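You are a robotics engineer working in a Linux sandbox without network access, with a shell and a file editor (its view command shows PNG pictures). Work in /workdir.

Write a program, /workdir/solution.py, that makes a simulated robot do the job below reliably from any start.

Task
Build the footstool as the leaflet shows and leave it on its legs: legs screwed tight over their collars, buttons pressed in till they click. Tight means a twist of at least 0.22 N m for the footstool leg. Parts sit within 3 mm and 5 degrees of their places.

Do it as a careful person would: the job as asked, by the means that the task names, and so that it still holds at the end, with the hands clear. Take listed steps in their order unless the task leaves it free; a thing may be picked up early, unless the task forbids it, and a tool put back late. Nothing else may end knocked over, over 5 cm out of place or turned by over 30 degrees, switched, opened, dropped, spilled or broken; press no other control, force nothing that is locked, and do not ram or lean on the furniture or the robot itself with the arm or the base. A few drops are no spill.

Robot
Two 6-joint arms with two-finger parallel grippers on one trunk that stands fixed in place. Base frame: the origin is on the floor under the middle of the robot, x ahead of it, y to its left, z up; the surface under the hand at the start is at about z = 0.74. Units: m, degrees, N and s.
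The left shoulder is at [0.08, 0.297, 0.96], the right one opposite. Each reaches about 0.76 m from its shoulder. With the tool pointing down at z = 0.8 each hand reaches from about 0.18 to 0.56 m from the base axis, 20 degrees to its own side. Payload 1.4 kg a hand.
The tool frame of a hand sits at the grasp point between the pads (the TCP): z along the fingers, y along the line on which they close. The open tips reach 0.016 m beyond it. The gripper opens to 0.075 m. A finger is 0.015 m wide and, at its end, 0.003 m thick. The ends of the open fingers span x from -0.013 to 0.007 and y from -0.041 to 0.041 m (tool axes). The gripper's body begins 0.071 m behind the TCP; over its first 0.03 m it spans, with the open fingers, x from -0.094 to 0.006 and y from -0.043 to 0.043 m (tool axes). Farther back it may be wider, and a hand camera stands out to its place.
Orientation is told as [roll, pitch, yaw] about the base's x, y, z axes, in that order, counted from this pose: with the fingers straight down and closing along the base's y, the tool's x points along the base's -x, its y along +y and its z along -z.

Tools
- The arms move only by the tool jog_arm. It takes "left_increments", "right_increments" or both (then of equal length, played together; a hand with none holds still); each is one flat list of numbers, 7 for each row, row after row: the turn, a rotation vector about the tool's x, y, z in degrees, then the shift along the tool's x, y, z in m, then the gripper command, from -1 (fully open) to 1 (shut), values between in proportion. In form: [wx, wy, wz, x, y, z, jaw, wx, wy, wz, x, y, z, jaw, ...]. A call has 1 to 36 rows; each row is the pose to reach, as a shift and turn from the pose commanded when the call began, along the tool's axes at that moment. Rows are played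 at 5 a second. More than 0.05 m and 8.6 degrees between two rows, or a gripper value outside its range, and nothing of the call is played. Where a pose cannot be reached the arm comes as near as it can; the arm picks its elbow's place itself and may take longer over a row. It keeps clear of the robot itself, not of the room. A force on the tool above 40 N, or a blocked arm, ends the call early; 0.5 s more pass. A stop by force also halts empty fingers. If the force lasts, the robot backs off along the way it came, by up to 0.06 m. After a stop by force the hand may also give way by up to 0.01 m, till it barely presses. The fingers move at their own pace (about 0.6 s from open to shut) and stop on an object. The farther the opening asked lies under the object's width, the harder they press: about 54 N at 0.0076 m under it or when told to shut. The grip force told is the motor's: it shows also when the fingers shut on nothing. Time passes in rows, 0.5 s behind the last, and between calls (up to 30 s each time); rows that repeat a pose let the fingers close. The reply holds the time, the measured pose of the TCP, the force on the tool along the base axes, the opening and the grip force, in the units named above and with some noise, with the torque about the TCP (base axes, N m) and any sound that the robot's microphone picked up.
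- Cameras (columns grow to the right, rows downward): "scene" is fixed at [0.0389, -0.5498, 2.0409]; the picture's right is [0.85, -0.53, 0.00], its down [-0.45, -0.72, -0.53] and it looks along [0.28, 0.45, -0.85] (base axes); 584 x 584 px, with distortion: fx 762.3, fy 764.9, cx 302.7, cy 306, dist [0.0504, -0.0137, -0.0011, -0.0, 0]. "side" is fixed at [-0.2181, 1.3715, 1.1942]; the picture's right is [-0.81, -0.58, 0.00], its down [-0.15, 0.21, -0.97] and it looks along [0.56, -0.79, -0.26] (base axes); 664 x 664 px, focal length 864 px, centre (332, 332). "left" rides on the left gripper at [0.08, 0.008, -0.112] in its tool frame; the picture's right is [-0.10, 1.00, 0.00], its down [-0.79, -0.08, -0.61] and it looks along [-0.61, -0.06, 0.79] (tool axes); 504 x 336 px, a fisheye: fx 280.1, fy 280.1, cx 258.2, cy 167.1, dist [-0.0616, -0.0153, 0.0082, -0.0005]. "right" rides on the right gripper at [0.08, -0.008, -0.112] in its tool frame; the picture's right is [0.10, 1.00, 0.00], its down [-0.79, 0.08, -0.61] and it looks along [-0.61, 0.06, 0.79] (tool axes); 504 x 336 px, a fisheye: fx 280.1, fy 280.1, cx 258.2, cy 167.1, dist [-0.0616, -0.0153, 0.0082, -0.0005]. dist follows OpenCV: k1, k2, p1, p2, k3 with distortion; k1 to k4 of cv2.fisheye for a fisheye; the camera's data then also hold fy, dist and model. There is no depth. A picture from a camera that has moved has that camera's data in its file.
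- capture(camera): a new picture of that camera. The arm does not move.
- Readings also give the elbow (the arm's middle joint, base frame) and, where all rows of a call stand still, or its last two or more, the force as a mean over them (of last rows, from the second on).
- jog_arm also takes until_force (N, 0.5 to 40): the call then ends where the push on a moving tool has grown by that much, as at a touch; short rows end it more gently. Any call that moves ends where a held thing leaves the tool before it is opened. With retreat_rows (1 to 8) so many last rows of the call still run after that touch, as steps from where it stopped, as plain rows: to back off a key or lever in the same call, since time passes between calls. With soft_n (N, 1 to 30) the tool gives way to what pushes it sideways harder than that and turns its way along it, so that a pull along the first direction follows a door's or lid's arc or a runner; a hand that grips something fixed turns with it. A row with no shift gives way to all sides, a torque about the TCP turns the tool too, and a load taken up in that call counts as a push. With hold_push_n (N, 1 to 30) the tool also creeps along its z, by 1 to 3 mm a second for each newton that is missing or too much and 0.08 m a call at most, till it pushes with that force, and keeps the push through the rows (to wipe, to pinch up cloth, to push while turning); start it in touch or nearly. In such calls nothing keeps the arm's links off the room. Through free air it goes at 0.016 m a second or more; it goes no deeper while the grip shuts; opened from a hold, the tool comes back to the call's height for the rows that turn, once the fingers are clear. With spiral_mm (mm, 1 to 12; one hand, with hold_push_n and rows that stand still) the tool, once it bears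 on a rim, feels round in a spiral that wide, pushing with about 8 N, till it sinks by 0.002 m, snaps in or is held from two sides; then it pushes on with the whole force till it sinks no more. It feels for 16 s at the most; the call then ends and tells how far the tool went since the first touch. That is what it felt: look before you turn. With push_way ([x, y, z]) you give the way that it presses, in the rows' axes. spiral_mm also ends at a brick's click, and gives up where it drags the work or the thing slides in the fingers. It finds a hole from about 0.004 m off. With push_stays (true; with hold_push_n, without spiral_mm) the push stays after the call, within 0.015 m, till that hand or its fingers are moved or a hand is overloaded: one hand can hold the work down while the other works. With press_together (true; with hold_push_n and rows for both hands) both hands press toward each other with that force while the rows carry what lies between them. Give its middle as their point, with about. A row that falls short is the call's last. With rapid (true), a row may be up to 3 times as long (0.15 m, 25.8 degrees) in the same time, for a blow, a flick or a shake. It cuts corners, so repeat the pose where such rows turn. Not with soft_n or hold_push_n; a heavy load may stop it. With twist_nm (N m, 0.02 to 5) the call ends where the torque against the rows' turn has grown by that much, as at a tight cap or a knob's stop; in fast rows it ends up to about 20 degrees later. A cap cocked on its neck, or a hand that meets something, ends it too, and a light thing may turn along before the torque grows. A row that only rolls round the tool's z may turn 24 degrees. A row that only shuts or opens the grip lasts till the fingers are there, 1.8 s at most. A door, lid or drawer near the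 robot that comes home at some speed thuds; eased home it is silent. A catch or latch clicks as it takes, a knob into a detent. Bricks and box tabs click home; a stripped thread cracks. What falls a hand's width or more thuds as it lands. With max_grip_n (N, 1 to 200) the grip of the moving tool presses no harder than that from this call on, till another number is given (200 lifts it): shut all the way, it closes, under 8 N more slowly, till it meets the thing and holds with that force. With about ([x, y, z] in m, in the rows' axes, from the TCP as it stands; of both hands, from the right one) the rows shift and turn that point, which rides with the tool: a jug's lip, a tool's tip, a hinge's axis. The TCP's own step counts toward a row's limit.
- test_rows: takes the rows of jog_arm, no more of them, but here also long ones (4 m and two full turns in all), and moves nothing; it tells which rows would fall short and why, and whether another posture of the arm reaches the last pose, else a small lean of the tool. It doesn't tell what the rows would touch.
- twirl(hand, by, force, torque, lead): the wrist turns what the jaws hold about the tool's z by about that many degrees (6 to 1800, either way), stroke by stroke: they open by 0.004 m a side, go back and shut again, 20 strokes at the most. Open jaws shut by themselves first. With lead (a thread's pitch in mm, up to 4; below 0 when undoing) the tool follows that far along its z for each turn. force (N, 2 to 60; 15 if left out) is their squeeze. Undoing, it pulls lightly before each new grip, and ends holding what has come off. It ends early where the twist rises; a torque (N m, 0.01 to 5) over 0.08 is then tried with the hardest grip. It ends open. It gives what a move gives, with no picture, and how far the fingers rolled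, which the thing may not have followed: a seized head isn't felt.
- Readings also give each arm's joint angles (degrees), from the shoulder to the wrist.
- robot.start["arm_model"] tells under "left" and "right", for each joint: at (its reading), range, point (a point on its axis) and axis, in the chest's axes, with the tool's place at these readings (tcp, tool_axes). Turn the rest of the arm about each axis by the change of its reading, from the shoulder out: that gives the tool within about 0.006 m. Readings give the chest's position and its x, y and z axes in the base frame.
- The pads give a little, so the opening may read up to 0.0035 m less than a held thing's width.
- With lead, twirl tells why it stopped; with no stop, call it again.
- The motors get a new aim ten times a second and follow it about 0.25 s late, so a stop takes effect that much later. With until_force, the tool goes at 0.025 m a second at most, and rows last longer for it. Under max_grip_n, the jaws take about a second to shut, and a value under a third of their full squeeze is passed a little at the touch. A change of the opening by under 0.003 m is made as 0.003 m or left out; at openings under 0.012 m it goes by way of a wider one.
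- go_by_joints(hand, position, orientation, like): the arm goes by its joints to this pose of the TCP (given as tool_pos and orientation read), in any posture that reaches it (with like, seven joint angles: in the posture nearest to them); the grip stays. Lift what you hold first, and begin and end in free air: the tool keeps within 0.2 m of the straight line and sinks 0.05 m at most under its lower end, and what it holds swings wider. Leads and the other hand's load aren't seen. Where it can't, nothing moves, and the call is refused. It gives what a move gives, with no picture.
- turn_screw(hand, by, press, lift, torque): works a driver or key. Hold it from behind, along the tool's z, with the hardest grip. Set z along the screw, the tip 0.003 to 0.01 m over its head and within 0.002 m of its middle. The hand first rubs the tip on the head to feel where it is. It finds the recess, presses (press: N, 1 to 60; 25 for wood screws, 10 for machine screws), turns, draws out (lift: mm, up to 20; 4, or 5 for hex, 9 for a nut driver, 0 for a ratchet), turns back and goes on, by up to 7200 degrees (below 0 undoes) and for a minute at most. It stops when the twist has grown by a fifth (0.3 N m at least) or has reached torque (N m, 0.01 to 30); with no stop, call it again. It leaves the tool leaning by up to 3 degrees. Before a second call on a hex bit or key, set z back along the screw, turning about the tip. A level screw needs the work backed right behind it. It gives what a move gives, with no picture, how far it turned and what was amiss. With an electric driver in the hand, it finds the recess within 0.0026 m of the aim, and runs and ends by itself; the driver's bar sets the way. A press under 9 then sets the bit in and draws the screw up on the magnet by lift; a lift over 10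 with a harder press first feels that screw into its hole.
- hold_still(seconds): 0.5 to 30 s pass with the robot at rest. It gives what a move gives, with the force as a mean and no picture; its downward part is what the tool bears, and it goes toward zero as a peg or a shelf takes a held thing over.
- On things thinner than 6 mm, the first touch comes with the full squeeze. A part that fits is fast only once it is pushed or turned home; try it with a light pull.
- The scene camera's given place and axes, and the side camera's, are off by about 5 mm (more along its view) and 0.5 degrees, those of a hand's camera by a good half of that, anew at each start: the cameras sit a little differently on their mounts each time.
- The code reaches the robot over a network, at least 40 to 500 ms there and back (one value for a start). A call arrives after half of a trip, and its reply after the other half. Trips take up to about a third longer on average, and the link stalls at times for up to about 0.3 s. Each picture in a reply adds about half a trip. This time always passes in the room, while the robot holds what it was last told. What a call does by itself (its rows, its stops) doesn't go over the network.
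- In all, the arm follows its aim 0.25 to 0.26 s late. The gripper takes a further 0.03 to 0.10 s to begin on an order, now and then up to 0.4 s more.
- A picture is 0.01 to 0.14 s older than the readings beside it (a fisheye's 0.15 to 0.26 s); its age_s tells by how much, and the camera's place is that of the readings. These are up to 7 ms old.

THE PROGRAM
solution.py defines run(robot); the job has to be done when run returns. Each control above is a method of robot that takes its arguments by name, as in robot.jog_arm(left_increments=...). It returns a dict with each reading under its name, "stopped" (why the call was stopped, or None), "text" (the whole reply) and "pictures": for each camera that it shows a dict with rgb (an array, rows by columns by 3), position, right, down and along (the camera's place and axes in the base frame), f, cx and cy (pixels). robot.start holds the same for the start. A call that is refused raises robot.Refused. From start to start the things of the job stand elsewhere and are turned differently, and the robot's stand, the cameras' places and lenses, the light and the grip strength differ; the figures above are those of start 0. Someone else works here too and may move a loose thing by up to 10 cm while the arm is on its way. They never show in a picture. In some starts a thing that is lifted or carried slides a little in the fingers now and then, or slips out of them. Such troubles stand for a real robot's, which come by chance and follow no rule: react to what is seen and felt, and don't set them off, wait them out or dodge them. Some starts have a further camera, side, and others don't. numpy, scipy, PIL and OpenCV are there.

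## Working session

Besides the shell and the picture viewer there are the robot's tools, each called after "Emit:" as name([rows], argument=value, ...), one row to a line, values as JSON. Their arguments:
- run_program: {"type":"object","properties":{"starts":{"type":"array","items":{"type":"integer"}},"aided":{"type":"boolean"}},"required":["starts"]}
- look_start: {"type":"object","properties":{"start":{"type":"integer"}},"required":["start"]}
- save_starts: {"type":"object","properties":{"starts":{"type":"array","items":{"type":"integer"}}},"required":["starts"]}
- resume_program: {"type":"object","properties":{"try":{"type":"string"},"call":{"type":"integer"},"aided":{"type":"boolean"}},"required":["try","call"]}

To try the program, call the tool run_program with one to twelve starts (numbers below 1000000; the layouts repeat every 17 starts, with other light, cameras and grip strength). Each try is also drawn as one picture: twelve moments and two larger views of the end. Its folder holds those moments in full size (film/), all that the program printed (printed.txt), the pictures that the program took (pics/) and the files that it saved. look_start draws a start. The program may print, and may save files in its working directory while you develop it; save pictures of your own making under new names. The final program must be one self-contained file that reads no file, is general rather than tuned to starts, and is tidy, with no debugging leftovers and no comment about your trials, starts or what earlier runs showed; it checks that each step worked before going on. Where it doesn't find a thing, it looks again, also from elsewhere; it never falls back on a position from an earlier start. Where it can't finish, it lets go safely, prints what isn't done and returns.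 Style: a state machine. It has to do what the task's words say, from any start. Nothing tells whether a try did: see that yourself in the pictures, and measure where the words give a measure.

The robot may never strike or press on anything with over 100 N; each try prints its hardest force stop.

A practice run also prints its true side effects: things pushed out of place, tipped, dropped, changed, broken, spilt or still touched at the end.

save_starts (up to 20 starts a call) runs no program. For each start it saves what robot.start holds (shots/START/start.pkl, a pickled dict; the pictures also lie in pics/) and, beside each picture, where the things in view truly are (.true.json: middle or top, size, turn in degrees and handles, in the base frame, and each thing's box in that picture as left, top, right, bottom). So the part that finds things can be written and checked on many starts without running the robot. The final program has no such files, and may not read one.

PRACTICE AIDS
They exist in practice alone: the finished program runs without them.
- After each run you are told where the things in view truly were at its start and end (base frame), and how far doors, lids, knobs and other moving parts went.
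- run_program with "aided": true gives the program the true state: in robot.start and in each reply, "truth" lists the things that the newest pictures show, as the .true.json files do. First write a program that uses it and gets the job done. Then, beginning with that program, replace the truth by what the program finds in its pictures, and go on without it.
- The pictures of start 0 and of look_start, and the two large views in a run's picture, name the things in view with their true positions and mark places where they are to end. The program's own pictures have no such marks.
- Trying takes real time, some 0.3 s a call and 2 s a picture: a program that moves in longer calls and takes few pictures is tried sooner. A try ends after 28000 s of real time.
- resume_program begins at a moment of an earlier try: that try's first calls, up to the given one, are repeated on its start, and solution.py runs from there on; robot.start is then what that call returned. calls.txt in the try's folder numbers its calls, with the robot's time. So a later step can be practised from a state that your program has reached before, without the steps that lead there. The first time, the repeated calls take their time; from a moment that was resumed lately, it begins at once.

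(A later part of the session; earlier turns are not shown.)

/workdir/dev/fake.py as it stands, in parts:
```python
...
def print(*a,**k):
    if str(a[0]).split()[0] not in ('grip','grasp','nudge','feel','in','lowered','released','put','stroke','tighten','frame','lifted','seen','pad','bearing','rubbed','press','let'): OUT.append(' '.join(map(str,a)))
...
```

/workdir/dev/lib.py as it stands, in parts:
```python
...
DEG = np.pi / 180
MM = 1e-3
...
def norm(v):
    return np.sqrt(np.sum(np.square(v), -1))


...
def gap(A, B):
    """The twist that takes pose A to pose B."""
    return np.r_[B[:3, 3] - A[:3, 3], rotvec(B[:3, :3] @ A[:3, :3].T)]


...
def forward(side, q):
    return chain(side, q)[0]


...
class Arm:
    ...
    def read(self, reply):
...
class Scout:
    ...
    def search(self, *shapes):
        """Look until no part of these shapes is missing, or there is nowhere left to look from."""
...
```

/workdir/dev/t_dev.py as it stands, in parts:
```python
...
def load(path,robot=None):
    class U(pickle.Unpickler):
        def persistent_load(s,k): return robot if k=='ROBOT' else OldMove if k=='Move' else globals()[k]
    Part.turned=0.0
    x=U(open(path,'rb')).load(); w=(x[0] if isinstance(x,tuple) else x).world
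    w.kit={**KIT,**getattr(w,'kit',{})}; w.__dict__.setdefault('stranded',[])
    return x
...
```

```bash
cd /workdir/dev; sed -n 331,560p src/60_handle.py; cat src/65_screw.py src/75_pad.py
```

```text
        if cost == np.inf:
            return False
        print("drag", part, arm.side, "cost %.1f pitch %.0f" % (cost, lean(hand) / DEG), way)  # DEV
        self.travel(arm, Space(self.world, arm).way_off(shifted(hand, part.place + 0.01 * Z), 0.03, OPEN / 2), OPEN / 2)
        self.make_sure(arm, part)
        arm.glide(shifted(hand, part.place + 8 * MM * Z), 0.006, jaw=0.0)
        arm.settle(shifted(hand, part.place + 8 * MM * Z), 1.5 * MM)
        arm.burden_at = NIP
        for T in (shifted(hand, part.place - MM * Z), shifted(hand, part.place - MM * Z + way)):
            arm.glide(T, 0.004, burden=3 * Z, free=False, partly=True)
        arm.glide(shifted(arm.pose, 0.015 * Z), burden=np.zeros(3), partly=True)
        self.world.put(part, None, shifted(part.pose, way), 2 * RESTING)
        self.rise(arm, 0.03)
        arm.grip(OPEN / 2)
        self.make_sure(arm, part)
        return True

    def pick(self, move):
        """Look at the part from close by, go to it, shut the fingers on it and lift it."""
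        world, arm, part, grasps = self.world, move.arm, move.part, GRASPS[move.part.shape]
        part.mishaps += 1
        hands = grasps.placed(move.grasp, part.pose)
        self.travel(arm, shifted(hands.entry, 0.012 * (1 - hands.back[2]) * Z), grasps.opening)
        self.make_sure(arm, part)
        self.close_in(arm, part.pose @ move.grasp.open, (grasps.lift - 0.022) * hands.back, 5 * MM * (part.shape is PAD))
        if part.shape is BUTTON and self.look(arm, part):
            arm.nudge(NIP, carry(part.pose @ move.grasp.open, NIP), MM)
        arm.move, arm.origin, arm.heard = move, part.pose, []
        if part.shape is PAD:
            self.scoop(move, hands.back)
        arm.grip(0, max_grip_n=grasps.squeeze)
        print("grip", arm.opening, arm.reply[arm.side + "_grip_force"])  # DEV
        if abs(arm.opening + 1.5 * MM - move.width) > 4.5 * MM:
            world.put(part, None, arm.origin, RESTING)
            raise Trouble(f"the fingers missed the {part}")
        if np.allclose(move.grasp.open, move.grasp.shut):
            T = shifted(part.pose, -(inv(arm.pose) @ part.pose @ move.grasp.shut)[1, 3] * arm.pose[:3, 1])
        else:
            T = arm.pose @ inv(move.grasp.shut)
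        world.put(part, arm, T, IN_HAND * (2.5 if part.shape is PAD else 1))
        arm.held, arm.burden_at = part, carry(part.local, grasps.centre)
        self.bear(arm, 0.8 * grasps.weight)
        arm.glide(shifted(arm.pose, 0.035 * Z), 0.012 * arm.pace(), burden=grasps.weight, partly=True)
        print("lifted", gap(arm.origin, part.pose) / U6, arm.force, arm.sag / DEG)  # DEV
        self.check_hold(arm)
        print("seen", gap(arm.origin, part.pose) / U6)  # DEV
        part.mishaps -= 1

    def make_sure(self, arm, part):
        if not self.look(arm, part):
            self.lose(part)
            raise Trouble(f"the {part} is not where it should be")

    def bear(self, arm, burden):
        """Take up a weight or give it up, little by little, without moving."""
        rows = int(norm(burden - arm.burden) / 1.5)
        if rows:
            arm.follow([arm.posture] * rows, burden=burden, free=False, rest=0)

    def scoop(self, move, back):
        """With one finger under the pad's edge, tip the pad until it lies flat on that finger."""
        move.arm.burden_at = NIP
        move.part.local = tipping(PAD, move.part.pose, back) @ move.part.pose
        T = shifted(move.part.pose @ move.grasp.shut, -0.014 * Z - 0.008 * back)
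        move.arm.glide(T, 0.006, burden=0.45 * GRASPS[PAD].weight, free=False, partly=True)

    def close_in(self, arm, T, off, bearing):
        """Take the open fingers to a grasp, taking aim once more this far short of it. They may bear on the table."""
        arm.glide(shifted(T, off))
        if unit(off)[2] > 0.7:
            arm.nudge(NIP, carry(T, NIP), 1.5 * MM)
        else:
            arm.settle(shifted(T, off), 1.5 * MM)
        if bearing:
            self.lower(arm, bearing)
        arm.glide(shifted(arm.pose, arm.miss(T) @ unit(off) * unit(off) - bearing * Z), 0.008, free=False)
        if norm(arm.miss(T) @ T[:3, :3] * [1, 0.5, 1]) > 2 * MM:
            arm.glide(shifted(T, -bearing * Z), free=False)
        print("grasp miss", arm.miss(T) / MM)  # DEV

    def see_hold(self, arm, *others):
        """See how the part sits in the fingers, where it may have slid. Tells whether that could be seen."""
        part, world = arm.held, self.world
        if part.shape.taper:
            low, high, wide, narrow = part.shape.taper
            slid = np.interp(arm.opening / 2, [narrow, wide], [high, low]) - carry(inv(part.local), NIP)[2]
            if slid > 0.008:
                part.local = part.local @ pose(-slid * Z)
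                world.doubt(part, 4 * SLID)
        self.look(arm, part, *others)
        match = self.view.seen.get(part, 0.6 if part in self.view.missed else 1)
        if match < 0.8:
            swung = arm.pose @ pose(NIP, ry(np.array([0, -14, 14, -30, 30]) * DEG)) @ shifted(part.local, -NIP)
            sunk = np.arange(0, min(0.045, part.shape.radius), 0.008)
            guesses = np.vstack([shifted(swung, -by * Z) for by in sunk])
            world.find_again(self.view, part, guesses, 3 * SLID, match + 0.1)
            print("slid", match, self.view.seen.get(part), gap(inv(arm.move.grasp.shut), part.local) / U6, arm.opening)  # DEV
        return part not in self.view.missed

    def check_hold(self, arm, *bearer):
        """Make sure that the part is still held well, and that its bearer-to-be is there."""
        part = arm.held
        for _ in range(2):
            if self.see_hold(arm, *bearer) and all(self.view.seen.keys() & {one, *self.world.family(one)} for one in bearer):
                if bearer and norm(carry(inv(part.local), NIP) - carry(arm.move.grasp.shut, NIP)) > 0.022:
                    raise Trouble(f"the {part} has slid far in the fingers")
                return
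        raise Trouble(f"the {part} or its place is not seen as expected")

    def present_grasp(self, arm):
        return arm.move.grasp.at(inv(arm.move.grasp.shut @ arm.held.local))

    def best_turn(self, arm, T, aim="fitted"):
        """Of the poses in which the held part looks as at this one, the one that the hand reaches best."""
        part, grasps = arm.held, GRASPS[arm.held.shape]
        turned = self.present_grasp(arm).at(grasps.turns)
        costs = grasps.cramped(Space(self.world, arm, alone=True), turned, T, aim)
        costs += 0.1 * np.nan_to_num(np.abs(arm.reach(T @ turned.shut) - arm.posture)[:, 5])
        if not np.isfinite(costs.min()):
            raise Trouble(f"as it sits in the hand, the {part} cannot be brought to {np.round(T[:3, 3], 3)}")
        return T @ grasps.turns[costs.argmin()]

    def put_down(self, arm, T):
        """Stand the held part on the table. A hand that holds it from one side lets the far side touch first."""
        part, T = arm.held, self.best_turn(arm, T, "put")
        back = GRASPS[part.shape].placed(self.present_grasp(arm), T).back
        landing = tipping(part.shape, T, back) @ T
        self.travel(arm, shifted(landing, 0.03 * Z) @ inv(part.local))
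        seen = self.see_hold(arm)
        if seen:
            above = shifted(landing, (0.008 + 0.04 * part.shape.radius) * Z)
            arm.glide(above @ inv(part.local), 0.012 * arm.pace(), partly=True)
        height = np.inf
        while 1.5 * MM < part.place[2] - landing[2, 3] < height - 2.5 * MM:
            height = part.place[2] - landing[2, 3]
            self.lower(arm, min(height + MM, 0.012))
        print("put down", gap(landing, part.pose) / U6, arm.force)  # DEV
        if seen and part.place[2] - landing[2, 3] > 0.011 + 0.01 * part.mishaps:
            self.last_known.append(T[:3, 3] * [1, 1, 0] + TABLE * Z)
            raise Trouble(f"something lies in the way of the {part}")
        T = moved(T, gap(landing, part.pose) * [1, 1, 0, 0, 0, 1])
        if GRASPS[part.shape].bulky:
            self.let_down(arm, T, back)
        else:
            self.release(arm, None, T, TOPPLED.spread if lean(T) > 20 * DEG else RESTING)

    def let_down(self, arm, T, back):
        """Tip a bulky part into its resting pose as far as the hand can go along, and let it sink the rest."""
        part, grasps = arm.held, GRASPS[arm.held.shape]
        hands = grasps.placed(self.present_grasp(arm), T)
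        self.bear(arm, 0.3 * grasps.weight)
        arc = arm.reach(np.array([tipping(part.shape, T, back, angle) for angle in np.linspace(TIP, 0, 14)]) @ hands.shut)
        count = int(np.cumprod(Space(self.world, arm).room(arc, grasps.opening, load=False) > 0).sum())
        arm.follow([arm.posture, *arc[1:count]], burden=np.zeros(3), free=False)
        print("let down", count, gap(T, part.pose) / U6, arm.force)  # DEV
        arm.held = None
        self.world.put(part, None, T, RESTING * [2, 2, 2, 1, 1, 1])
        for opening in np.linspace(arm.opening, grasps.opening, 4)[1:]:
            arm.grip(opening)
        arm.glide(shifted(arm.pose, arm.miss(hands.open)), 0.005, free=False, partly=True)
        arm.glide(shifted(arm.pose, 0.025 * back), 0.008, free=False, partly=True)
        arm.glide(hands.entry, 0.008, free=False, partly=True)
        self.make_sure(arm, part)
        print("released", gap(T, part.pose) / U6, true_button(arm))  # DEV

    def hover(self, arm, bearer, seat, height):
        """Bring the held part's lowest point exactly over its seat, going by what the camera shows."""
        part = arm.held
        T = shifted(bearer.pose @ seat, height * Z) @ inv(part.local)
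        arm.glide(T, 0.006)
        arm.settle(T, point=carry(part.local, part.shape.foot))
        self.check_hold(arm, bearer)
        print("in hand", part.local[:3, 3] / MM, "lean %.1f" % (lean(part.pose) / DEG), gap(bearer.pose @ seat, part.pose)[:3] / MM, true_button(arm))  # DEV
        arm.nudge(carry(part.local, part.shape.foot), carry(bearer.pose @ seat, part.shape.foot))

    def lower(self, arm, by):
        arm.glide(shifted(arm.pose, -by * Z), 0.003, free=False, partly=True)

    def feel_in(self, arm, T, rim):
        """Bear lightly on the rim and rub across the hole till the part sinks. Tells whether it has."""
        part = arm.held
        goal = carry(T, part.shape.foot) + (rim - 6 * MM) * Z
        self.lower(arm, carry(part.pose, part.shape.foot)[2] - goal[2])
        beyond, last = 0.0, np.zeros(3)
        for strokes_left in range(7)[::-1]:
            way = goal - carry(part.pose, part.shape.foot)
            print("  feel", -way / MM, arm.force, true_button(arm))  # DEV
            beyond = min(beyond + 2.5 * MM, 0.011) if norm(way - last) < 1.5 * MM else 5 * MM
            if way[2] > -2.5 * MM or norm(way[:2]) > 0.012 or not strokes_left:
                return way[2] > -2.5 * MM and norm(way[:2]) < 5 * MM
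            ahead, last = unit((way + self.dice.normal(0, 0.4 * MM, 3)) * [1, 1, 0]), way
            stroke = np.arange(0, norm(way[:2]) + beyond, 1.5 * MM)[:, None] * ahead + way * Z
            arm.follow(arm.reach(shifted(arm.pose, stroke)), free=False)

    def insert(self, arm, bearer, seat, rim, rest=0.0):
        """Lower the held part past a rim this high over its seat, down to where it comes to rest."""
        part = arm.held
        seat = inv(bearer.pose) @ self.best_turn(arm, bearer.pose @ seat)
        self.travel(arm, shifted(bearer.pose @ seat, (rim + 0.02) * Z) @ inv(part.local))
        self.check_hold(arm, bearer)
        for _ in range(4):
            self.hover(arm, bearer, seat, rim + 3.5 * MM)
            sunk = self.feel_in(arm, bearer.pose @ seat, rim)
            self.world.doubt(bearer.bearer or bearer, 0.5 * NUDGED)
            if sunk:
                self.lower(arm, part.place[2] - (bearer.pose @ seat)[2, 3] - rest)
                print("lowered", gap(bearer.pose @ seat, part.pose) / U6, arm.force, true_button(arm))  # DEV
                if part.place[2] - (bearer.pose @ seat)[2, 3] < rim - 4.5 * MM:
                    return shifted(bearer.pose @ seat, rest * Z)
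            self.world.doubt(part, SLID)
            arm.glide(shifted(arm.pose, 0.01 * Z))
        raise Trouble(f"the {part} does not go in")

    def release(self, arm, bearer, T, spread):
        """Open the fingers and draw them off; the part stays at this pose, give or take."""
        self.bear(arm, np.zeros(3))
        arm.follow([arm.posture], burden=np.zeros(3), free=False, rest=0)
        part, arm.held = arm.held, None
        self.world.put(part, bearer, T, spread)
        arm.grip(arm.opening + 0.014)
        self.rise(arm, GRASPS[part.shape].lift)
        if not self.look(arm, part) or bearer and norm((part.place - T[:3, 3])[:2]) > 3.5 * MM:
            self.lose(part)
            raise Trouble(f"the {part} did not stay where it was put")
        print("released", gap(T, part.pose) / U6, true_button(arm))  # DEV


# ---------------------------------------------------------------- screwing a leg on

class Screwing:
    """Turns a leg down its bolt in strokes, slowly and by feel near the thread's end, then tightens it."""

    OPENING, GRIP, FREE_TURN, TIGHT = 0.044, 30, 1330 * DEG, 0.34

    def __init__(self, handler, leg):
        self.handler, self.world, self.leg = handler, handler.world, leg
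        options = []
        yaws = np.arange(-180, 181, 5) * DEG
        for self.arm in handler.arms:
            space = Space(self.world, self.arm, [leg], alone=True)
            for self.pitch in np.array([10, 0, -10, -18, -26, -34, -42, -50, -58]) * DEG:
                postures = self.arm.reach(self.hand(yaws))
                free = (space.room(postures, self.OPENING) > 0.012) & (self.arm.room(postures) > 7 * DEG)
                for run in np.split(np.arange(len(yaws)), np.flatnonzero(~free)):
                    run = yaws[run[free[run]]]
                    if len(run) > 5:
                        merit = min(run[-1] - run[0], 200 * DEG) + self.pitch
                        options.append((merit, self.arm, self.pitch, run[-1], run[0]))
        if not options:
            raise Trouble(f"no hand can turn the {leg}")
        _, self.arm, self.pitch, self.first, self.last = max(options, key=lambda option: option[0])

    def hand(self, yaw):
        R = rz(yaw) @ ry(self.pitch)
        return pose(carry(self.leg.pose, 0.038 * Z) - R @ NIP, R)

    def yaw(self):
        middle = (self.first + self.last) / 2
        return middle + heading(rz(-middle) @ self.arm.pose[:3, :3] @ ry(-self.pitch))

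    def sweep(self, end, step=15 * DEG, **options):
        start = self.yaw()
        count = int(abs(end - start) / step) + 2
        steps = np.minimum(1, np.minimum(np.arange(count) + 1, np.arange(count)[::-1] + 0.7) / 2)
        postures = self.arm.reach(self.hand(start + (end - start) * np.cumsum(steps) / steps.sum()))
        if self.arm.room(postures).min() < 0:
            raise Trouble(f"the {self.leg} has moved out of reach")
        self.arm.follow(postures, rapid=step > 7 * DEG, rest=1, **options)

    def shut(self, squeeze):
        self.arm.grip(0, max_grip_n=squeeze)
        if not 0.022 < self.arm.opening < 0.034:
            raise Trouble(f"the fingers missed the {self.leg}")

    def twist(self):
        arm = self.arm
        return (arm.torque + cross(arm.pose[:3, 3] - self.leg.place, arm.force))[2]

    def watch(self):
        self.world.doubt(self.leg.bearer, 2 * NUDGED)
        self.world.doubt(self.leg, np.eye(6)[2] * MM)
        if not (self.handler.look(self.arm, self.leg.bearer) and self.leg.misses < 2 or self.handler.look(self.arm, self.leg)):
            if self.leg.misses > 1:
                self.handler.lose(self.leg)
            raise Trouble(f"the {self.leg} is not seen on its bolt")

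    def run(self):
        arm, leg, middle = self.arm, self.leg, (self.first + self.last) / 2
        print("screw", arm.side, self.pitch / DEG, self.first / DEG, self.last / DEG)  # DEV
        before = leg.bearer.pose  # DEV
        self.handler.travel(arm, Space(self.world, arm).way_off(self.hand(middle), 0.045, self.OPENING), self.OPENING)
        self.watch()
        arm.glide(self.hand(middle))
        while not leg.fast:
            if leg.turned > 2.2 * self.FREE_TURN:
                raise Trouble(f"the {leg} turns without getting tight")
            if self.stroke():
                self.tighten(middle + 10 * DEG)
        print("frame moved", gap(before, leg.bearer.pose) / U6)  # DEV
        self.handler.rise(arm, 0.045)

    def stroke(self):
        """Go back, grip, turn and let go. Tells whether the turn met resistance."""
        arm, leg = self.arm, self.leg
        self.sweep(self.first)
        arm.settle(self.hand(self.first), 4 * MM)
        m1 = arm.miss(self.hand(self.first)) / MM  # DEV
        self.shut(self.GRIP)
        free_end = max(self.last, self.first - self.FREE_TURN + leg.turned)
        if free_end < self.first - 30 * DEG:
            self.sweep(free_end, free=False)
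        if free_end > self.last + 15 * DEG:
            self.sweep(self.last, 5 * DEG, free=False, twist_nm=0.15)
        leg.turned += self.first - self.yaw()
        resisted, astray = arm.reply["stopped"] or self.twist() > 0.25, arm.miss(self.hand(self.yaw()))
        print("stroke %.0f twist %.2f" % (leg.turned / DEG, self.twist()), m1, astray / MM, arm.force, arm.opening)  # DEV
        arm.grip(self.OPENING)
        if norm(astray) > 6 * MM:
            self.watch()
        return resisted

    def tighten(self, yaw):
        """Turn on in small steps with the hardest grip, bearing down so that the frame stays."""
        arm = self.arm
        self.sweep(yaw + 4 * DEG)
        self.watch()
        arm.glide(self.hand(yaw))
        unloaded, twists = self.twist(), []
        self.shut(200)
        arm.burden_at = NIP
        while len(twists) < 8 and not self.leg.fast:
            yaw -= 3 * DEG
            arm.glide(self.hand(yaw), 0.004, burden=6 * Z, free=False)
            twists.append(self.twist() - unloaded)
            self.leg.fast = len(twists) > 2 and min(twists[-2:]) > self.TIGHT
        arm.follow([arm.posture], burden=np.zeros(3), free=False, rest=0)
        arm.grip(self.OPENING)
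        self.watch()
        print("tighten", round(unloaded, 2), np.array(twists), "leg height %.1f" % (self.leg.local[2, 3] / MM + 85.5))  # DEV


# ---------------------------------------------------------------- fitting the pad

class Padding:
    """Sets the held pad's dowels into the frame's holes, the one farthest from the hand first."""

    TILT = 2.3 * DEG

    def __init__(self, handler, arm, stool):
        self.handler, self.world, self.arm, self.pad, self.stool = handler, handler.world, arm, arm.held, stool
        lifted = handler.best_turn(arm, shifted(stool.pose @ SEATS[PAD][0], 0.024 * Z))
        self.seat = inv(stool.pose) @ shifted(lifted, -0.024 * Z)
        tips = DOWELS + PAD.foot
        self.dowel = tips[(tips @ arm.move.grasp.back).argmin()]

    @property
    def back(self):
        return self.arm.move.grasp.at(self.stool.pose @ self.seat).back

    def over_seat(self, height, tilt=TILT):
        """The hand's pose with the pad's far dowel this high over its seat, and the near side raised by a tilt."""
        T = shifted(self.stool.pose @ self.seat, height * Z)
        tip = carry(T, self.dowel)
        return pose(tip, rot(tilt * cross(self.back, Z))) @ shifted(T, -tip) @ inv(self.pad.local)

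    def is_down(self, within):
        off = gap(self.stool.pose @ self.seat, self.pad.pose)
        print("pad", off / U6, self.arm.force, true_gap(self))  # DEV
        return off[2] < within and norm(off[:2]) < 4 * MM

    def hover(self):
        arm = self.arm
        for height in (0.025, 0.016, 0.016):
            self.handler.check_hold(arm, self.stool)
            self.is_down(0)  # DEV
            arm.settle(self.over_seat(height), MM, carry(self.pad.local, self.dowel))

    def rub(self, width):
        """Bear on the far dowel and zigzag across its hole; once it is in, the pad turns about it."""
        arm, start, weight = self.arm, self.over_seat(2 * MM), GRASPS[PAD].weight
        along = unit(start[:3, 2] * [1, 1, 0])
        arm.glide(start, 0.003, burden=0.75 * weight, free=False, partly=True)
        phases = np.linspace(0, 2 * np.pi, 71)[1:, None]
        path = 0.7 * width * np.sin(10 * phases) * along + width * np.sin(phases) * cross(Z, along)
        for piece in np.split(path, 5):
            if not self.is_down(7.5 * MM):
                arm.follow(arm.reach(shifted(start, piece)), free=False)
        arm.glide(self.over_seat(0.0, 0.5 * DEG), 0.003, burden=0.3 * weight, free=False, partly=True)
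        self.world.doubt(self.stool, 2 * NUDGED)
        self.world.doubt(self.pad, 0.5 * SLID)

    def let_go(self):
        """Open the hand so that its lower finger stays where it is, and draw that out from under the pad."""
        arm, pad = self.arm, self.pad
        arm.held = None
        self.world.put(pad, None, self.stool.pose @ self.seat, 3 * SEATED)
        arm.glide(shifted(arm.pose, 6 * MM * Z), 0.003, jaw=arm.opening + 0.012, burden=np.zeros(3), free=False, partly=True)
        arm.glide(shifted(arm.pose, 0.022 * self.back), 0.004, free=False, partly=True)
        arm.glide(shifted(pad.pose @ arm.move.grasp.entry, 0.024 * Z), partly=True)
        self.world.doubt(self.stool, 2 * NUDGED)
        self.handler.make_sure(arm, pad)

    def run(self):
        arm = self.arm
        self.handler.travel(arm, self.over_seat(0.045))
        for width in (4 * MM, 6 * MM, 5 * MM, 8 * MM):
            self.hover()
            self.rub(width)
            self.handler.check_hold(arm, self.stool)
            if self.is_down(5 * MM):
                self.let_go()
                break
            arm.glide(self.over_seat(0.02), 0.004, burden=GRASPS[PAD].weight, partly=True)
        if arm.held or not self.is_down(4 * MM):
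            raise Trouble(f"the dowels of the {self.pad} do not go in")
        self.world.put(self.pad, self.stool, self.stool.pose @ self.seat, SEATED)
```

```bash
cd /workdir/dev; cat src/70_turn.py; cat tr.sh lg.sh; cat jobs.py | head -40; ls ../runs | tail -14
```

```text
# ---------------------------------------------------------------- moving the frame and turning it over

ON_ITS_SIDE = 86.1 * DEG


def stretch(T, points, side="left"):
    """How far an arm has to reach for these points of a part, for each pose of it."""
    places = points @ np.swapaxes(T[..., :3, :3], -1, -2) + T[..., None, :3, 3]
    return norm((places - ROOT[side])[..., :2])


class Siting:
    """Finds where to set the frame or the stool down next, and how to hold it on the way."""

    def __init__(self, handler, part):
        self.handler, self.world, self.part = handler, handler.world, part
        self.grasps = GRASPS[part.shape]
        self.start = handler.holds(part, part.pose)
        self.top_only, self.edge_only, self.bottom_only = (
            dict.fromkeys(handler.arms, np.where(GRASPS[STOOL].all.back[:, :1] @ side > 0.5, 0, np.inf))
            for side in (Z, Y, -Z))

    def stands(self, roll):
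        """Free poses on the table with this roll, and a cost for how crowded and hard to reach each is."""
        cells, steps = CHART[::4, ::4], 4 * CELL * np.arange(-22, 23)
        taken = np.float64(self.world.table.distance(cells) > 0)
        for shape, T in self.world.bodies(self.part, *self.world.family(self.part)) + self.world.fixtures:
            under = prism(carry(T, shape.corners), 0, 2).distance(cells) < 6 * MM
            taken += under * max(1, 40 / (1 + under.sum()))
        poses, costs = [], []
        for R in rz(np.arange(0, 360 if roll % np.pi else 180, 7.5) * DEG) @ rx(roll):
            corners = self.part.shape.corners @ R.T
            apart = prism(corners, -1, 1).distance(grid(steps, steps, [0])).reshape(len(steps), -1)
            cost = cv2.filter2D(taken, -1, 100.0 * (apart < 0.012) + 0.01 * ramp(apart, 0.06, 0.015))[::2, ::2]
            poses.append(pose(cells[::2, ::2][cost < 3] - corners[:, 2].min() * Z, R))
            costs.append(cost[cost < 3])
        poses, costs = np.vstack(poses), np.concatenate(costs)
        costs += self.reach_costs(poses, self.grasps, self.start, "put")
        return poses[np.isfinite(costs)], costs[np.isfinite(costs)]

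    def reach_costs(self, poses, grasps, start, aim):
        """For each of these poses of one roll, what the best grasp costs by the joints' limits alone, and at the start."""
        costs = np.full(len(poses), np.inf)
        for arm in self.handler.arms * bool(len(poses)):
            rows = start[arm].min(1) + grasps.costs / 2
            for row, turn in np.ndindex(grasps.all.open.shape[:2]):
                grasp = grasps.all.pick((row, turn))
                if np.isfinite(rows[row]) and (poses[0] @ grasp.open)[2, 3] > poses[0, 2, 3] - 0.04:
                    stages = ([poses @ (inv(poses[0]) @ T) for T in hands] for hands in grasps.stages(grasp, poses[0], aim))
                    costs = np.minimum(costs, rows[row] + grasps.strain(arm, grasp, *stages))
        return costs

    def choose(self, poses, costs, outlook, count):
        """Weigh so many unlike poses, the likeliest first. Gives the best move for which there is a way."""
        moves = []
        for _ in range(4 * count):
            if len(moves) < count and np.isfinite(costs).any():
                T = poses[costs.argmin()]
                move = self.handler.link(self.part, self.start, self.handler.holds(self.part, T, "put", self.start))
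                if np.isfinite(move.cost):
                    move = move._replace(cost=move.cost + costs.min() / 2 + outlook(T), stop=T)
                moves += [move] * bool(np.isfinite(move.cost))
                costs[norm((poses - T) @ [0.2, 0, 0, 1]) + norm((poses - T) @ [-0.2, 0, 0, 1]) < 0.06] = np.inf
        self.moves = moves  # DEV
        return next(filter(self.has_way, sorted(moves, key=lambda move: move.cost)[:8]), Move(np.inf))

    def has_way(self, move):
        grasps, space = self.grasps, Space(self.world, move.arm, [self.part], alone=True)
        space.load = carry(inv(move.grasp.shut), self.part.shape.skin)
        space.burden = grasps.weight, carry(inv(move.grasp.shut), grasps.centre)
        turned = move.grasp.at(grasps.turns)
        last = turned.pick(grasps.cramped(space, turned, move.stop, "put").argmin())
        ends = grasps.stages(move.grasp, self.part.pose, "taken")[1][1], grasps.stages(last, move.stop, "put")[1][1]
        try:
            space.route(*move.arm.reach(np.array(ends)), move.width)
        except Trouble:
            return False
        return True

    def for_screwing(self):
        """A move of the bare frame to where its bolts and, later, a rail are within easy reach, if that is worth it."""
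        def strain(poses):
            out = stretch(poses, BOLTS)
            later = np.max([self.reach_costs(poses @ pose(R=rz(by)), GRASPS[STOOL], self.bottom_only, "taken")
                            for by in both(8 * DEG)], 0)
            return np.sum(1.5 * ramp(out, 0.44, 0.6) + 2 * ramp(out, 0.3, 0.2), -1) + np.minimum(later, 8)

        poses, costs = self.stands(np.pi)
        move = self.choose(poses, costs + strain(poses), lambda T: strain(T[None])[0], 5)
        gain = move.cost < np.inf and strain(self.part.pose[None]) - strain(move.stop[None])
        return move if gain > 1.4 else None

    def on_its_side(self):
        """A move that lays the stool on its side, so that a hand gets at the edge of its upper rail."""
        def by_the_edge(T):
            return 2 * least(self.handler.holds(self.part, T, among=self.edge_only))

        poses, costs = self.stands(ON_ITS_SIDE)
        move = self.choose(poses, costs + self.reach_costs(poses, self.grasps, self.edge_only, "taken"), by_the_edge, 40)
        return move if np.isfinite(move.cost) else None

    def on_its_legs(self):
        """A move that stands the stool where the rest of the job is easiest, if that is worth it."""
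        def outlook(T):
            return min(self.rest_of_job(T), np.inf if upright else 12 + least(self.handler.holds(self.part, T, among=self.top_only)))

        upright = lean(self.part.pose) < 3 * DEG
        as_it_is = self.rest_of_job(self.part.pose) if upright else np.inf
        if as_it_is < 7:
            return None
        poses, costs = self.stands(0.0)
        move = self.choose(poses, costs + self.buttoning(poses) + self.padding(poses), outlook, 40)
        return move if move.cost < np.inf and (not upright or self.rest_of_job(move.stop) + 3 < as_it_is) else None

    def padding(self, poses):
        """For each pose of the stool, what it costs by the joints' limits alone to bring the pad there directly."""
        costs, grasps = np.full(len(poses), 10.0), GRASPS[PAD]
        for pad in self.world.of(PAD):
            for arm, start in self.handler.holds(pad, pad.pose).items():
                start = start.min(1) - min(start.min(), 6) / 2
                for row in np.flatnonzero(start < 10)[np.argsort(start[start < 10])][:12]:
                    for hand in grasps.all.shut[row]:
                        T = poses @ shifted(SEATS[PAD][0] @ hand, 0.03 * Z)
                        costs = np.minimum(costs, start[row] + 2 * stiff(arm, T, grasps.weight, inv(hand)[:3, 3]))
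        return costs

    def buttoning(self, T):
        """A cost for poses of the stool with far-off button holes, or with buttons close by its legs."""
        out = np.minimum(stretch(T, PAD.holes), stretch(T, PAD.holes, "right") + 0.03)
        buttons = np.array([button.pose[:, 3] for button in self.world.of(BUTTON)]).reshape(-1, 4)
        beside = (np.abs(inv(T) @ buttons.T)[..., :2, :] - [[0.15], [0.11]]).max(-2)
        return (np.sum(0.6 * ramp(out, 0.46, 0.6) + 5 * ramp(out, 0.6, 0.64) + ramp(out, 0.27, 0.2), -1)
                + np.sum(3 * ramp(beside, 0.1, 0.02) ** 2, -1))

    def rest_of_job(self, T):
        """What it costs to fit the remaining parts with the stool at this pose."""
        handler, total = self.handler, self.buttoning(T)
        now, self.part.local = self.part.local, T
        self.detail = [total]  # DEV
        for shape, detour in ((SLAT, RELAY_COST), (PAD, 12)):
            for part in [part for part in self.world.of(shape) if part.bearer is None]:
                start = handler.holds(part, part.pose)
                total += np.mean([min(handler.link(part, start, end).cost, min(least(start), 8) + min(least(end), 30) + detour)
                                  for end in (handler.fits(part, T @ seat) for seat in SEATS[shape])])
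                self.detail.append(total)  # DEV
        self.part.local = now
        return total
# troubles of a run: tr.sh RUN [starts…]
r=$1; shift
for d in $( [ $# -gt 0 ] && for k in $@; do echo /workdir/runs/${r}_start$k; done || ls -d /workdir/runs/${r}_* ); do echo "--- $(basename $d)"; awk '/^===/{c=$4} /^ see/{c=$2} /^[a-z_]+: |Error|^HEARD.*thud/{print c, $0}' $d/log.txt | sed -E 's/ at \[[^]]*\]//; s/the //g; s/ to \[.*//; s/\[.*//' | cut -c1-${W:-80} | uniq -c -f1 | awk '{n=$1; $1=""; printf "%s%s;", $0, (n>1?" x" n:"")} END{print ""}'; done
# lg.sh RUN START FROM TO [exclude-regex]
awk -v a=$3 -v b=$4 '/^===/{c=$4} /^ see/{c=$2} c>=a && c<=b' /workdir/runs/$1_start$2/log.txt | grep -Ev "${5:-nudge}" | sed -E 's/ +/ /g; s/\[ /[/g; s/ \]/]/g' | cut -c1-${W:-150}
# post-survey jobs of all 17 layouts
import sys,os; sys.path.insert(0,'/workdir/dev')
os.chdir('/tmp')
exec(open('/workdir/dev/lib.py').read()); exec(open('/workdir/dev/t_dev.py').read()); print=builtins.print
def job_of(k,legs=False):
    j=load('/workdir/dev/jobs/%d.pkl'%k); w=j.world
    w.fixtures[1:]=[obstacle(prism(s.corners,TABLE,TABLE+.3,Z+.3*X)) for s,_ in w.fixtures[1:]]
    if legs:
        for sh in (COLLAR,LEG):
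            for p,s in zip(w.of(sh),SEATS[sh]): w.put(p,j.frame,j.frame.pose@s,SEATED); p.fast=True
        w.unite(j.frame,STOOL)
    return j
def plan_view(j,extra=(),hands=(),z=330):
    im=np.full((int(.85*z),int(1.45*z),3),255,np.uint8)
    def px(P): return np.int32(np.c_[(.9-P[:,1])*z,(.88-P[:,0])*z])
    def body(sh,T,c,t=1):
        for s in sh.solids: cv2.polylines(im,[cv2.convexHull(px(carry(T,s.corners)))],True,c,t)
    cv2.polylines(im,[cv2.convexHull(px(j.world.table.corners))],True,(200,150,100))
    for sh,T in j.world.bodies()+j.world.fixtures: body(sh,T,(0,0,0) if sh not in (FRAME,LEG,COLLAR) else (170,170,170))
    for sh,T,c in extra: body(sh,T,c)
    for T,c in hands: cv2.arrowedLine(im,*map(tuple,px(carry(T,[.166*Z,0*Z]))),c,2,tipLength=.2); cv2.circle(im,tuple(px(carry(T,[[-.08,0,.112]]))[0]),3,c,-1)
    for r in ROOT.values(): cv2.circle(im,tuple(px(r[None])[0]),6,(0,0,0))
    return im
def sheet(ims,cols=4):
    ims=list(ims)
    while len(ims)%cols: ims.append(ims[0]*0)
    cv2.imwrite('/workdir/view/a.png',np.vstack([np.hstack(ims[i:i+cols]) for i in range(0,len(ims),cols)]))
024_start1
025_start1
026_start10
026_start11
026_start12
026_start13
026_start15
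026_start16
026_start2
026_start3
026_start5
026_start6
026_start8
026_start9
```

```bash
cd /workdir/runs; for d in 026_*; do echo $d $(tail -1 $d/printed.txt | cut -c1-120); done; grep '===' 026_start3/log.txt | awk '{printf "%s:%s/%s/%s ", $2,$4,$6,$8}'; echo; ls -l --time-style=full-iso 026_start3/state_* | awk '{print $7,$9}' | sed 's/\..* .*state/ /' | sort | tr '\n' ';' | cut -c1-1200
```

```text
026_start10 ended ('turn_over', 914, 1617.6) t 1620.8 real 2358 cpu 62
026_start11 ended ('buttons', 1114, 2448.7) t 2512.4 real 3093 cpu 149
026_start12 ended ('legs', 826, 2103.8) t 2199.4 real 2614 cpu 323
026_start13 ended ('buttons', 1271, 2445.0) t 2446.6 real 3613 cpu 86
026_start15 ended ('buttons', 1802, 3281.4) t 3281.4 real 5222 cpu 134
026_start16 ended ('buttons', 1216, 2113.5) t 2127.4 real 3111 cpu 85
026_start2 ended ('legs', 411, 652.2) t 657.9 real 1008 cpu 24
026_start3 ended ('buttons', 1277, 2602.9) t 2602.9 real 4361 cpu 77
026_start5 ended ('legs', 664, 1362.4) t 1379.3 real 1726 cpu 94
026_start6 ended ('legs', 842, 1406.4) t 1406.4 real 1860 cpu 69
026_start8 ended ('pad', 1057, 1918.3) t 1921.7 real 2892 cpu 85
026_start9 ended ('pad', 695, 1527.2) t 1529.0 real 2037 cpu 56
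survey:1/1/0 clear_bench:39/95/10 clear_bench:57/128/11 clear_bench:75/160/13 clear_bench:92/195/13 clear_bench:111/231/14 collars:112/232/14 collars:139/278/15 collars:184/359/17 collars:208/405/19 collars:231/447/20 draw_near:232/448/20 legs:233/450/21 legs:256/489/22 legs:311/617/23 legs:335/660/24 legs:380/773/25 legs:406/822/26 legs:551/1103/30 legs:576/1148/31 legs:646/1313/33 turn_over:647/1314/33 turn_over:673/1375/36 turn_over:703/1456/47 slats:704/1458/47 slats:732/1510/48 slats:751/1547/50 pad:752/1548/50 buttons:788/1619/51 buttons:821/1678/53 buttons:920/1903/66 buttons:1003/2061/69 buttons:1086/2220/71 buttons:1173/2398/73 buttons:1275/2600/77 buttons:1276/2602/77 buttons:1277/2603/77 
15:06:01 _1_1.2.pkl;15:08:08 _39_94.9.pkl;15:08:47 _57_128.5.pkl;15:09:23 _75_160.0.pkl;15:09:58 _92_194.7.pkl;15:10:45 _111_230.7.pkl;15:10:47 _112_232.1.pkl;15:11:52 _139_278.3.pkl;15:13:50 _184_358.8.pkl;15:14:49 _208_404.6.pkl;15:15:42 _231_447.0.pkl;15:15:43 _232_448.4.pkl;15:15:45 _233_450.5.pkl;15:16:35 _256_488.7.pkl;15:20:04 _311_616.6.pkl;15:20:53 _335_660.5.pkl;15:23:50 _380_772.6.pkl;15:24:43 _406_821.8.pkl;15:31:29 _551_1102.8.pkl;15:32:13 _576_1147.8.pkl;15:36:28 _646_1313.1.pkl;15:36:29 _647_1314.5.pkl;15:38:19 _673_1375.3.pkl;15:40:35 _703_1455.6.pkl;15:40:37 _704_1457.5.pkl;15:41:36 _732_1509.9.pkl;15:42:23 _751_1547.0.pkl;15:42:25 _752_1548.3.pkl;15:43:59 _788_1618.7.pkl;15:45:14 _821_1677.9.pkl;15:51:30 _920_1902.6.pkl;15:56:44 _1003_2061.3.pkl;16:03:08 _1086_2220.0.pkl;16:09:54 _1173_2397.9.pkl;16:18:36 _1275_2600.1.pkl;16:18:39 _1276_2601.5.pkl;16:18:41 _1277_2602.9.pkl;
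```

```bash
cd /workdir/dev; W=330 bash lg.sh 026 10 870 905 | head -50
```

```text
 see 881 l [-0.13 -0.17 0.66] 
released [-1.82 1.25 -0.67 0.24 0.16 0.4] 
=== turn_over call 882 t 1554 cpu 53
shift stool at [0.465, 0.164, 0.84] right cost 9.6 pitch 44 [0.44 0.16 0.89] 112
 see 885 r [-0.92 0.63 0.01] sto:0.99/31
grasp miss [2.46 -0.25 2.28]
grip 0.04 58.9
STOP ['time: 1583.7', "right joints allow a turn about the tool's z of: [30.0, -200.0]", 'stops so far: 1', 'stopped in row 5 (right hand): the arm was blocked; the commanded pose is now the measured one'] [35.79 57.84 -3.78 -142.9 47.81 -84.27] [35.09 53.29 -8.26 -150.53 48.89 -85.92] [0.7 1.1 0.6]
turn_over: the right arm was stopped: stopped in row 5 (right hand): the arm was blocked; the commanded pose is now the measured one
=== turn_over call 892 t 1585 cpu 62
STOP ['time: 1590.7', "right joints allow a turn about the tool's z of: [50.0, -180.0]", 'stops so far: 2', 'stopped in row 11 (right hand): the arm was blocked; the commanded pose is now the measured one'] [43.48 44.56 -11.22 -102.22 35.4 -60.] [43.8 38.07 -16.2 -111.93 37.54 -61.77] [-0.2 0.5 -2.2]
turn_over: the right arm was stopped: stopped in row 11 (right hand): the arm was blocked; the commanded pose is now the measured one
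=== turn_over call 896 t 1592 cpu 62
STOP ['time: 1595.0', "right joints allow a turn about the tool's z of: [50.0, -180.0]", 'stops so far: 3', 'stopped in row 6 (right hand): the arm was blocked; the commanded pose is now the measured one'] [43.27 44.21 -12.63 -98.51 35.77 -59.21] [42.82 37.7 -17.73 -104.92 38.36 -60.72] [-0.9 -0.1 -4.]
turn_over: the right arm was stopped: stopped in row 6 (right hand): the arm was blocked; the commanded pose is now the measured one
=== turn_over call 899 t 1596 cpu 62
STOP ['time: 1599.2', "right joints allow a turn about the tool's z of: [60.0, -180.0]", 'stops so far: 4', 'stopped in row 6 (right hand): the arm was blocked; the commanded pose is now the measured one'] [43.09 44.19 -14.69 -94.5 36.22 -58.19] [42.61 37.51 -19.31 -100.85 38.9 -59.96] [-0.6 0.4 -3.6]
turn_over: the right arm was stopped: stopped in row 6 (right hand): the arm was blocked; the commanded pose is now the measured one
=== turn_over call 902 t 1600 cpu 62
STOP ['time: 1603.5', "right joints allow a turn about the tool's z of: [60.0, -170.0]", 'stops so far: 5', 'stopped in row 6 (right hand): the arm was blocked; the commanded pose is now the measured one'] [43.02 44.17 -17.2 -89.41 36.64 -57.29] [42.44 37.66 -21.58 -96.45 39.51 -58.95] [-1. -0.2 -3.5]
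turn_over: the right arm was stopped: stopped in row 6 (right hand): the arm was blocked; the commanded pose is now the measured one
=== turn_over call 905 t 1605 cpu 62
STOP ['time: 1607.8', "right joints allow a turn about the tool's z of: [60.0, -170.0]", 'stops so far: 6', 'stopped in row 6 (right hand): the arm was blocked; the commanded pose is now the measured one'] [42.96 44.19 -19.41 -84.79 36.9 -56.32] [42.36 37.86 -24.35 -90.84 40.14 -58.1] [-1.2 -1. -3.5]
turn_over: the right arm was stopped: stopped in row 6 (right hand): the arm was blocked; the commanded pose is now the measured one
```

```bash
cd /workdir/dev; cat > blk.py <<'E'
exec(open('/workdir/dev/jobs.py').read())
import re
for f in sorted(glob.glob('/workdir/runs/0[12]*/log.txt')):
    c=0
    for l in open(f):
        if l.startswith('==='): c=l.split()[1]+l.split()[3]
        if l.startswith('STOP') and 'blocked' in l:
            m=re.findall(r'\[([-\d\. e+]+)\]',l)
            try: q,a=[np.array(x.split(),float)*DEG for x in m[-3:-1]]
            except Exception as e: continue
            s='left' if '(left' in l else 'right'
            g=gap(forward(s,q),forward(s,a))
            print(f.split('/')[3],c,s,re.search(r'row \d+',l).group(),'pos %.0f rot %.1f'%(norm(g[:3])/MM,norm(g[3:])/DEG),np.round((a-q)/DEG,1), np.round(q/DEG))
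E
python blk.py | cut -c1-170 | head -40; grep -n "jog_arm" ../runs/026_start10/calls.txt | sed -n '1,2p' | cut -c1-300; sed -n '886,893p' ../runs/026_start10/calls.txt | cut -c1-250
```

```text
020_start15 legs96 right row 4 pos 63 rot 10.0 [ 0.3 -2.8 -1.7 -4.8  3.3 -2.2] [  30.   37.    2. -101.    5.   -4.]
026_start10 turn_over882 right row 5 pos 94 rot 15.5 [-0.7 -4.6 -4.5 -7.6  1.1 -1.6] [  36.   58.   -4. -143.   48.  -84.]
026_start10 turn_over892 right row 11 pos 136 rot 20.3 [ 0.3 -6.5 -5.  -9.7  2.1 -1.8] [  43.   45.  -11. -102.   35.  -60.]
026_start10 turn_over896 right row 6 pos 126 rot 17.3 [-0.5 -6.5 -5.1 -6.4  2.6 -1.5] [ 43.  44. -13. -99.  36. -59.]
026_start10 turn_over899 right row 6 pos 124 rot 16.8 [-0.5 -6.7 -4.6 -6.4  2.7 -1.8] [ 43.  44. -15. -94.  36. -58.]
026_start10 turn_over902 right row 6 pos 122 rot 17.1 [-0.6 -6.5 -4.4 -7.   2.9 -1.7] [ 43.  44. -17. -89.  37. -57.]
026_start10 turn_over905 right row 6 pos 121 rot 16.5 [-0.6 -6.3 -4.9 -6.1  3.2 -1.8] [ 43.  44. -19. -85.  37. -56.]
026_start10 turn_over908 right row 6 pos 117 rot 16.7 [-0.6 -6.1 -4.5 -7.   3.7 -2. ] [ 43.  44. -22. -79.  37. -55.]
026_start10 turn_over911 right row 6 pos 115 rot 15.7 [-0.6 -5.7 -5.6 -5.1  3.6 -1.7] [ 43.  44. -24. -74.  37. -54.]
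026_start10 turn_over914 right row 6 pos 111 rot 16.0 [-0.6 -5.6 -4.6 -6.5  4.8 -2.3] [ 43.  44. -28. -67.  36. -53.]
026_start15 turn_over706 right row 36 pos 99 rot 16.2 [ 1.3 -5.6 -4.2 -6.2 -3.4  2.4] [ 50.  26. -23. -47.  -6. -36.]
026_start15 turn_over718 right row 21 pos 112 rot 20.9 [ -0.8  -5.8  -2.3 -14.2   4.8  -3.4] [  33.   17.   29. -116.   32.  -62.]
026_start15 turn_over722 right row 6 pos 122 rot 21.6 [  0.1  -5.8  -4.2 -12.6   4.9  -3.1] [  33.   14.   28. -107.   31.  -60.]
026_start15 turn_over725 right row 6 pos 112 rot 19.2 [  0.2  -5.3  -4.5 -10.2   4.4  -2.9] [  33.   11.   27. -100.   29.  -59.]
026_start8 turn_over875 left row 36 pos 111 rot 20.5 [  0.3  -6.3  -2.2 -14.8   8.   -7.1] [ -40.   18.   34. -119.   42.  -60.]
026_start8 turn_over887 left row 6 pos 109 rot 18.0 [  0.2  -5.3  -4.8 -10.4   7.4  -6.6] [ -40.   16.   32. -113.   42.  -58.]
026_start8 turn_over890 left row 6 pos 109 rot 17.9 [ 0.1 -5.5 -4.6 -9.9  7.8 -6.5] [ -40.   14.   30. -106.   41.  -56.]
026_start8 turn_over893 left row 6 pos 108 rot 18.1 [ 0.2 -5.3 -4.6 -9.6  8.4 -6.1] [-39.  13.  28. -99.  40. -55.]
026_start8 turn_over896 left row 6 pos 109 rot 17.9 [ 0.1 -5.4 -4.5 -9.4  9.  -6.8] [-39.  12.  26. -92.  38. -52.]
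026_start8 turn_over899 left row 6 pos 108 rot 17.9 [ 0.1 -5.  -4.9 -8.6  9.5 -6.2] [-39.  11.  23. -86.  37. -50.]
026_start8 turn_over902 left row 6 pos 107 rot 17.9 [ 0.  -5.  -5.1 -7.7 10.  -5.7] [-39.  10.  21. -79.  35. -49.]
026_start8 pad1046 right row 4 pos 126 rot 16.3 [ 0.8 -4.9 -3.2 -7.6 -0.2 -1.8] [  65.   78.  -51. -102.  -17.  -83.]
026_start8 pad1048 right row 6 pos 134 rot 17.5 [ 0.4 -5.7 -2.7 -8.3  0.3 -2.3] [ 65.  77. -53. -97. -17. -81.]
026_start8 pad1051 right row 6 pos 133 rot 17.4 [ 0.4 -5.2 -3.5 -8.   0.2 -2.1] [ 65.  76. -55. -93. -17. -79.]
026_start8 pad1054 right row 6 pos 133 rot 17.5 [ 0.3 -4.7 -4.5 -7.6  0.3 -2.2] [ 65.  75. -57. -88. -17. -77.]
026_start8 pad1057 right row 6 pos 132 rot 17.3 [ 0.4 -4.5 -5.  -7.   0.2 -2.1] [ 65.  75. -60. -83. -17. -75.]
3:3 5.5 s jog_arm
5:5 9.6 s jog_arm
886 1575.8 s jog_arm
887 1577.0 s jog_arm
888 1578.9 s jog_arm
889 1580.1 s jog_arm
890 1581.6 s jog_arm
891 1583.7 s jog_arm
892 1584.8 s hold_still
893 1585.7 s go_by_joints
```

```bash
cd /workdir/dev; cat > blk2.py <<'E'
exec(open('/workdir/dev/jobs.py').read())
import re
out=[]
for d in sorted(glob.glob('/workdir/runs/026*')):
    st=None
    for l in open(d+'/log.txt'):
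        if l.startswith('==='): st=l.split()[1]
        if l.startswith(' see') and st in('turn_over','pad','draw_near'):
            n=int(l.split()[1]); j=load(d+'/look%03d.pkl'%n)
            for a in j.arms:
                if a.held:
                    g=gap(forward(a.side,a.q),forward(a.side,a.aim))
                    out.append((norm(g[:3])/MM,norm(g[3:])/DEG,d[-7:],n,a.held.shape.name,np.round((a.aim-a.q)/DEG,1)))
for o in sorted(out,key=lambda o:-o[0])[:14]: print('%.0f %.1f'%o[:2],*o[2:])
print(); 
for o in sorted(out,key=lambda o:-o[1])[:5]: print('%.0f %.1f'%o[:2],*o[2:])
E
python blk2.py; W=200 bash lg.sh 026 15 706 730 | cut -c1-200 | sed 's/"right joints.*stops so/../' | head -30
```

```text
98 11.4 _start8 1039 pad [ 0.6 -5.1 -0.8 -5.4  0.4 -0.2]
77 16.5 start15 758 stool [ -0.1  -2.1  -1.5 -14.2  -3.8   4.5]
77 13.1 _start3 658 stool [-0.2 -5.6 -1.2 -7.9 -1.6  2.3]
76 12.2 start15 716 stool [ 0.8 -5.8 -2.8 -6.   1.2 -3.6]
73 12.7 start13 832 stool [ 0.1 -1.2 -5.9 -4.4 -5.9  3.2]
72 15.5 _start8 960 stool [-0.3 -5.4 -1.3 -7.6  0.3  2.9]
72 12.6 start13 801 stool [-0.1 -5.2 -0.8 -8.6 -1.6  2.9]
68 10.6 start13 829 stool [ 0.  -5.6 -3.  -4.9  0.9 -3.6]
66 8.9 _start8 957 stool [ 0.2 -4.9 -3.3  0.7 -5.5  1.9]
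66 13.7 _start8 934 stool [-0.2 -1.7 -4.  -9.8  6.7 -4.8]
63 13.2 start15 732 stool [ -0.5  -2.1  -1.2 -11.1   3.7  -2.9]
60 10.0 start16 627 stool [-0.3 -5.  -3.1 -1.7  3.  -0.6]
58 11.3 start15 692 stool [-0.2 -1.5 -3.6 -8.2 -1.8  2.8]
58 9.7 start15 249 frame [ 0.3 -4.5 -2.4 -2.5 -2.2  0.2]

77 16.5 start15 758 stool [ -0.1  -2.1  -1.5 -14.2  -3.8   4.5]
72 15.5 _start8 960 stool [-0.3 -5.4 -1.3 -7.6  0.3  2.9]
66 13.7 _start8 934 stool [-0.2 -1.7 -4.  -9.8  6.7 -4.8]
63 13.2 start15 732 stool [ -0.5  -2.1  -1.2 -11.1   3.7  -2.9]
77 13.1 _start3 658 stool [-0.2 -5.6 -1.2 -7.9 -1.6  2.3]
=== turn_over call 706 t 1268 cpu 37
shift stool at [0.442, -0.009, 0.84] right cost 6.8 pitch 40 [0.42 0.11 0.89] 23
 see 709 r [-0.54 0.23 -1.04] sto:0.98/52
grasp miss [1.6 0.06 -0.25]
grip 0.04 57.8
lifted [-0.74 0.21 32.53 0.3 -0.53 0.69] [0.4 -0.3 -13.5] [1.01 -1.4 0.11 0.69 -0.26 -0.3]
 see 716 r [-0.01 0.38 0.56] sto:0.97/0
seen [-0.81 0.44 33.33 0.02 -0.85 0.63]
STOP ['time: 1306.3', .. far: 1', 'stopped in row 36 (right hand): the arm was blocked; the commanded pose is now the measured
turn_over: the right arm was stopped: stopped in row 36 (right hand): the arm was blocked; the commanded pose is now the measured one
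=== turn_over call 718 t 1307 cpu 46
STOP ['time: 1315.3', .. far: 2', 'stopped in row 21 (right hand): the arm was blocked; the commanded pose is now the measured
turn_over: the right arm was stopped: stopped in row 21 (right hand): the arm was blocked; the commanded pose is now the measured one
=== turn_over call 722 t 1316 cpu 46
STOP ['time: 1319.7', .. far: 3', 'stopped in row 6 (right hand): the arm was blocked; the commanded pose is now the measured 
turn_over: the right arm was stopped: stopped in row 6 (right hand): the arm was blocked; the commanded pose is now the measured one
=== turn_over call 725 t 1321 cpu 46
STOP ['time: 1324.0', .. far: 4', 'stopped in row 6 (right hand): the arm was blocked; the commanded pose is now the measured 
turn_over: the right arm was stopped: stopped in row 6 (right hand): the arm was blocked; the commanded pose is now the measured one
=== turn_over call 728 t 1325 cpu 46
```

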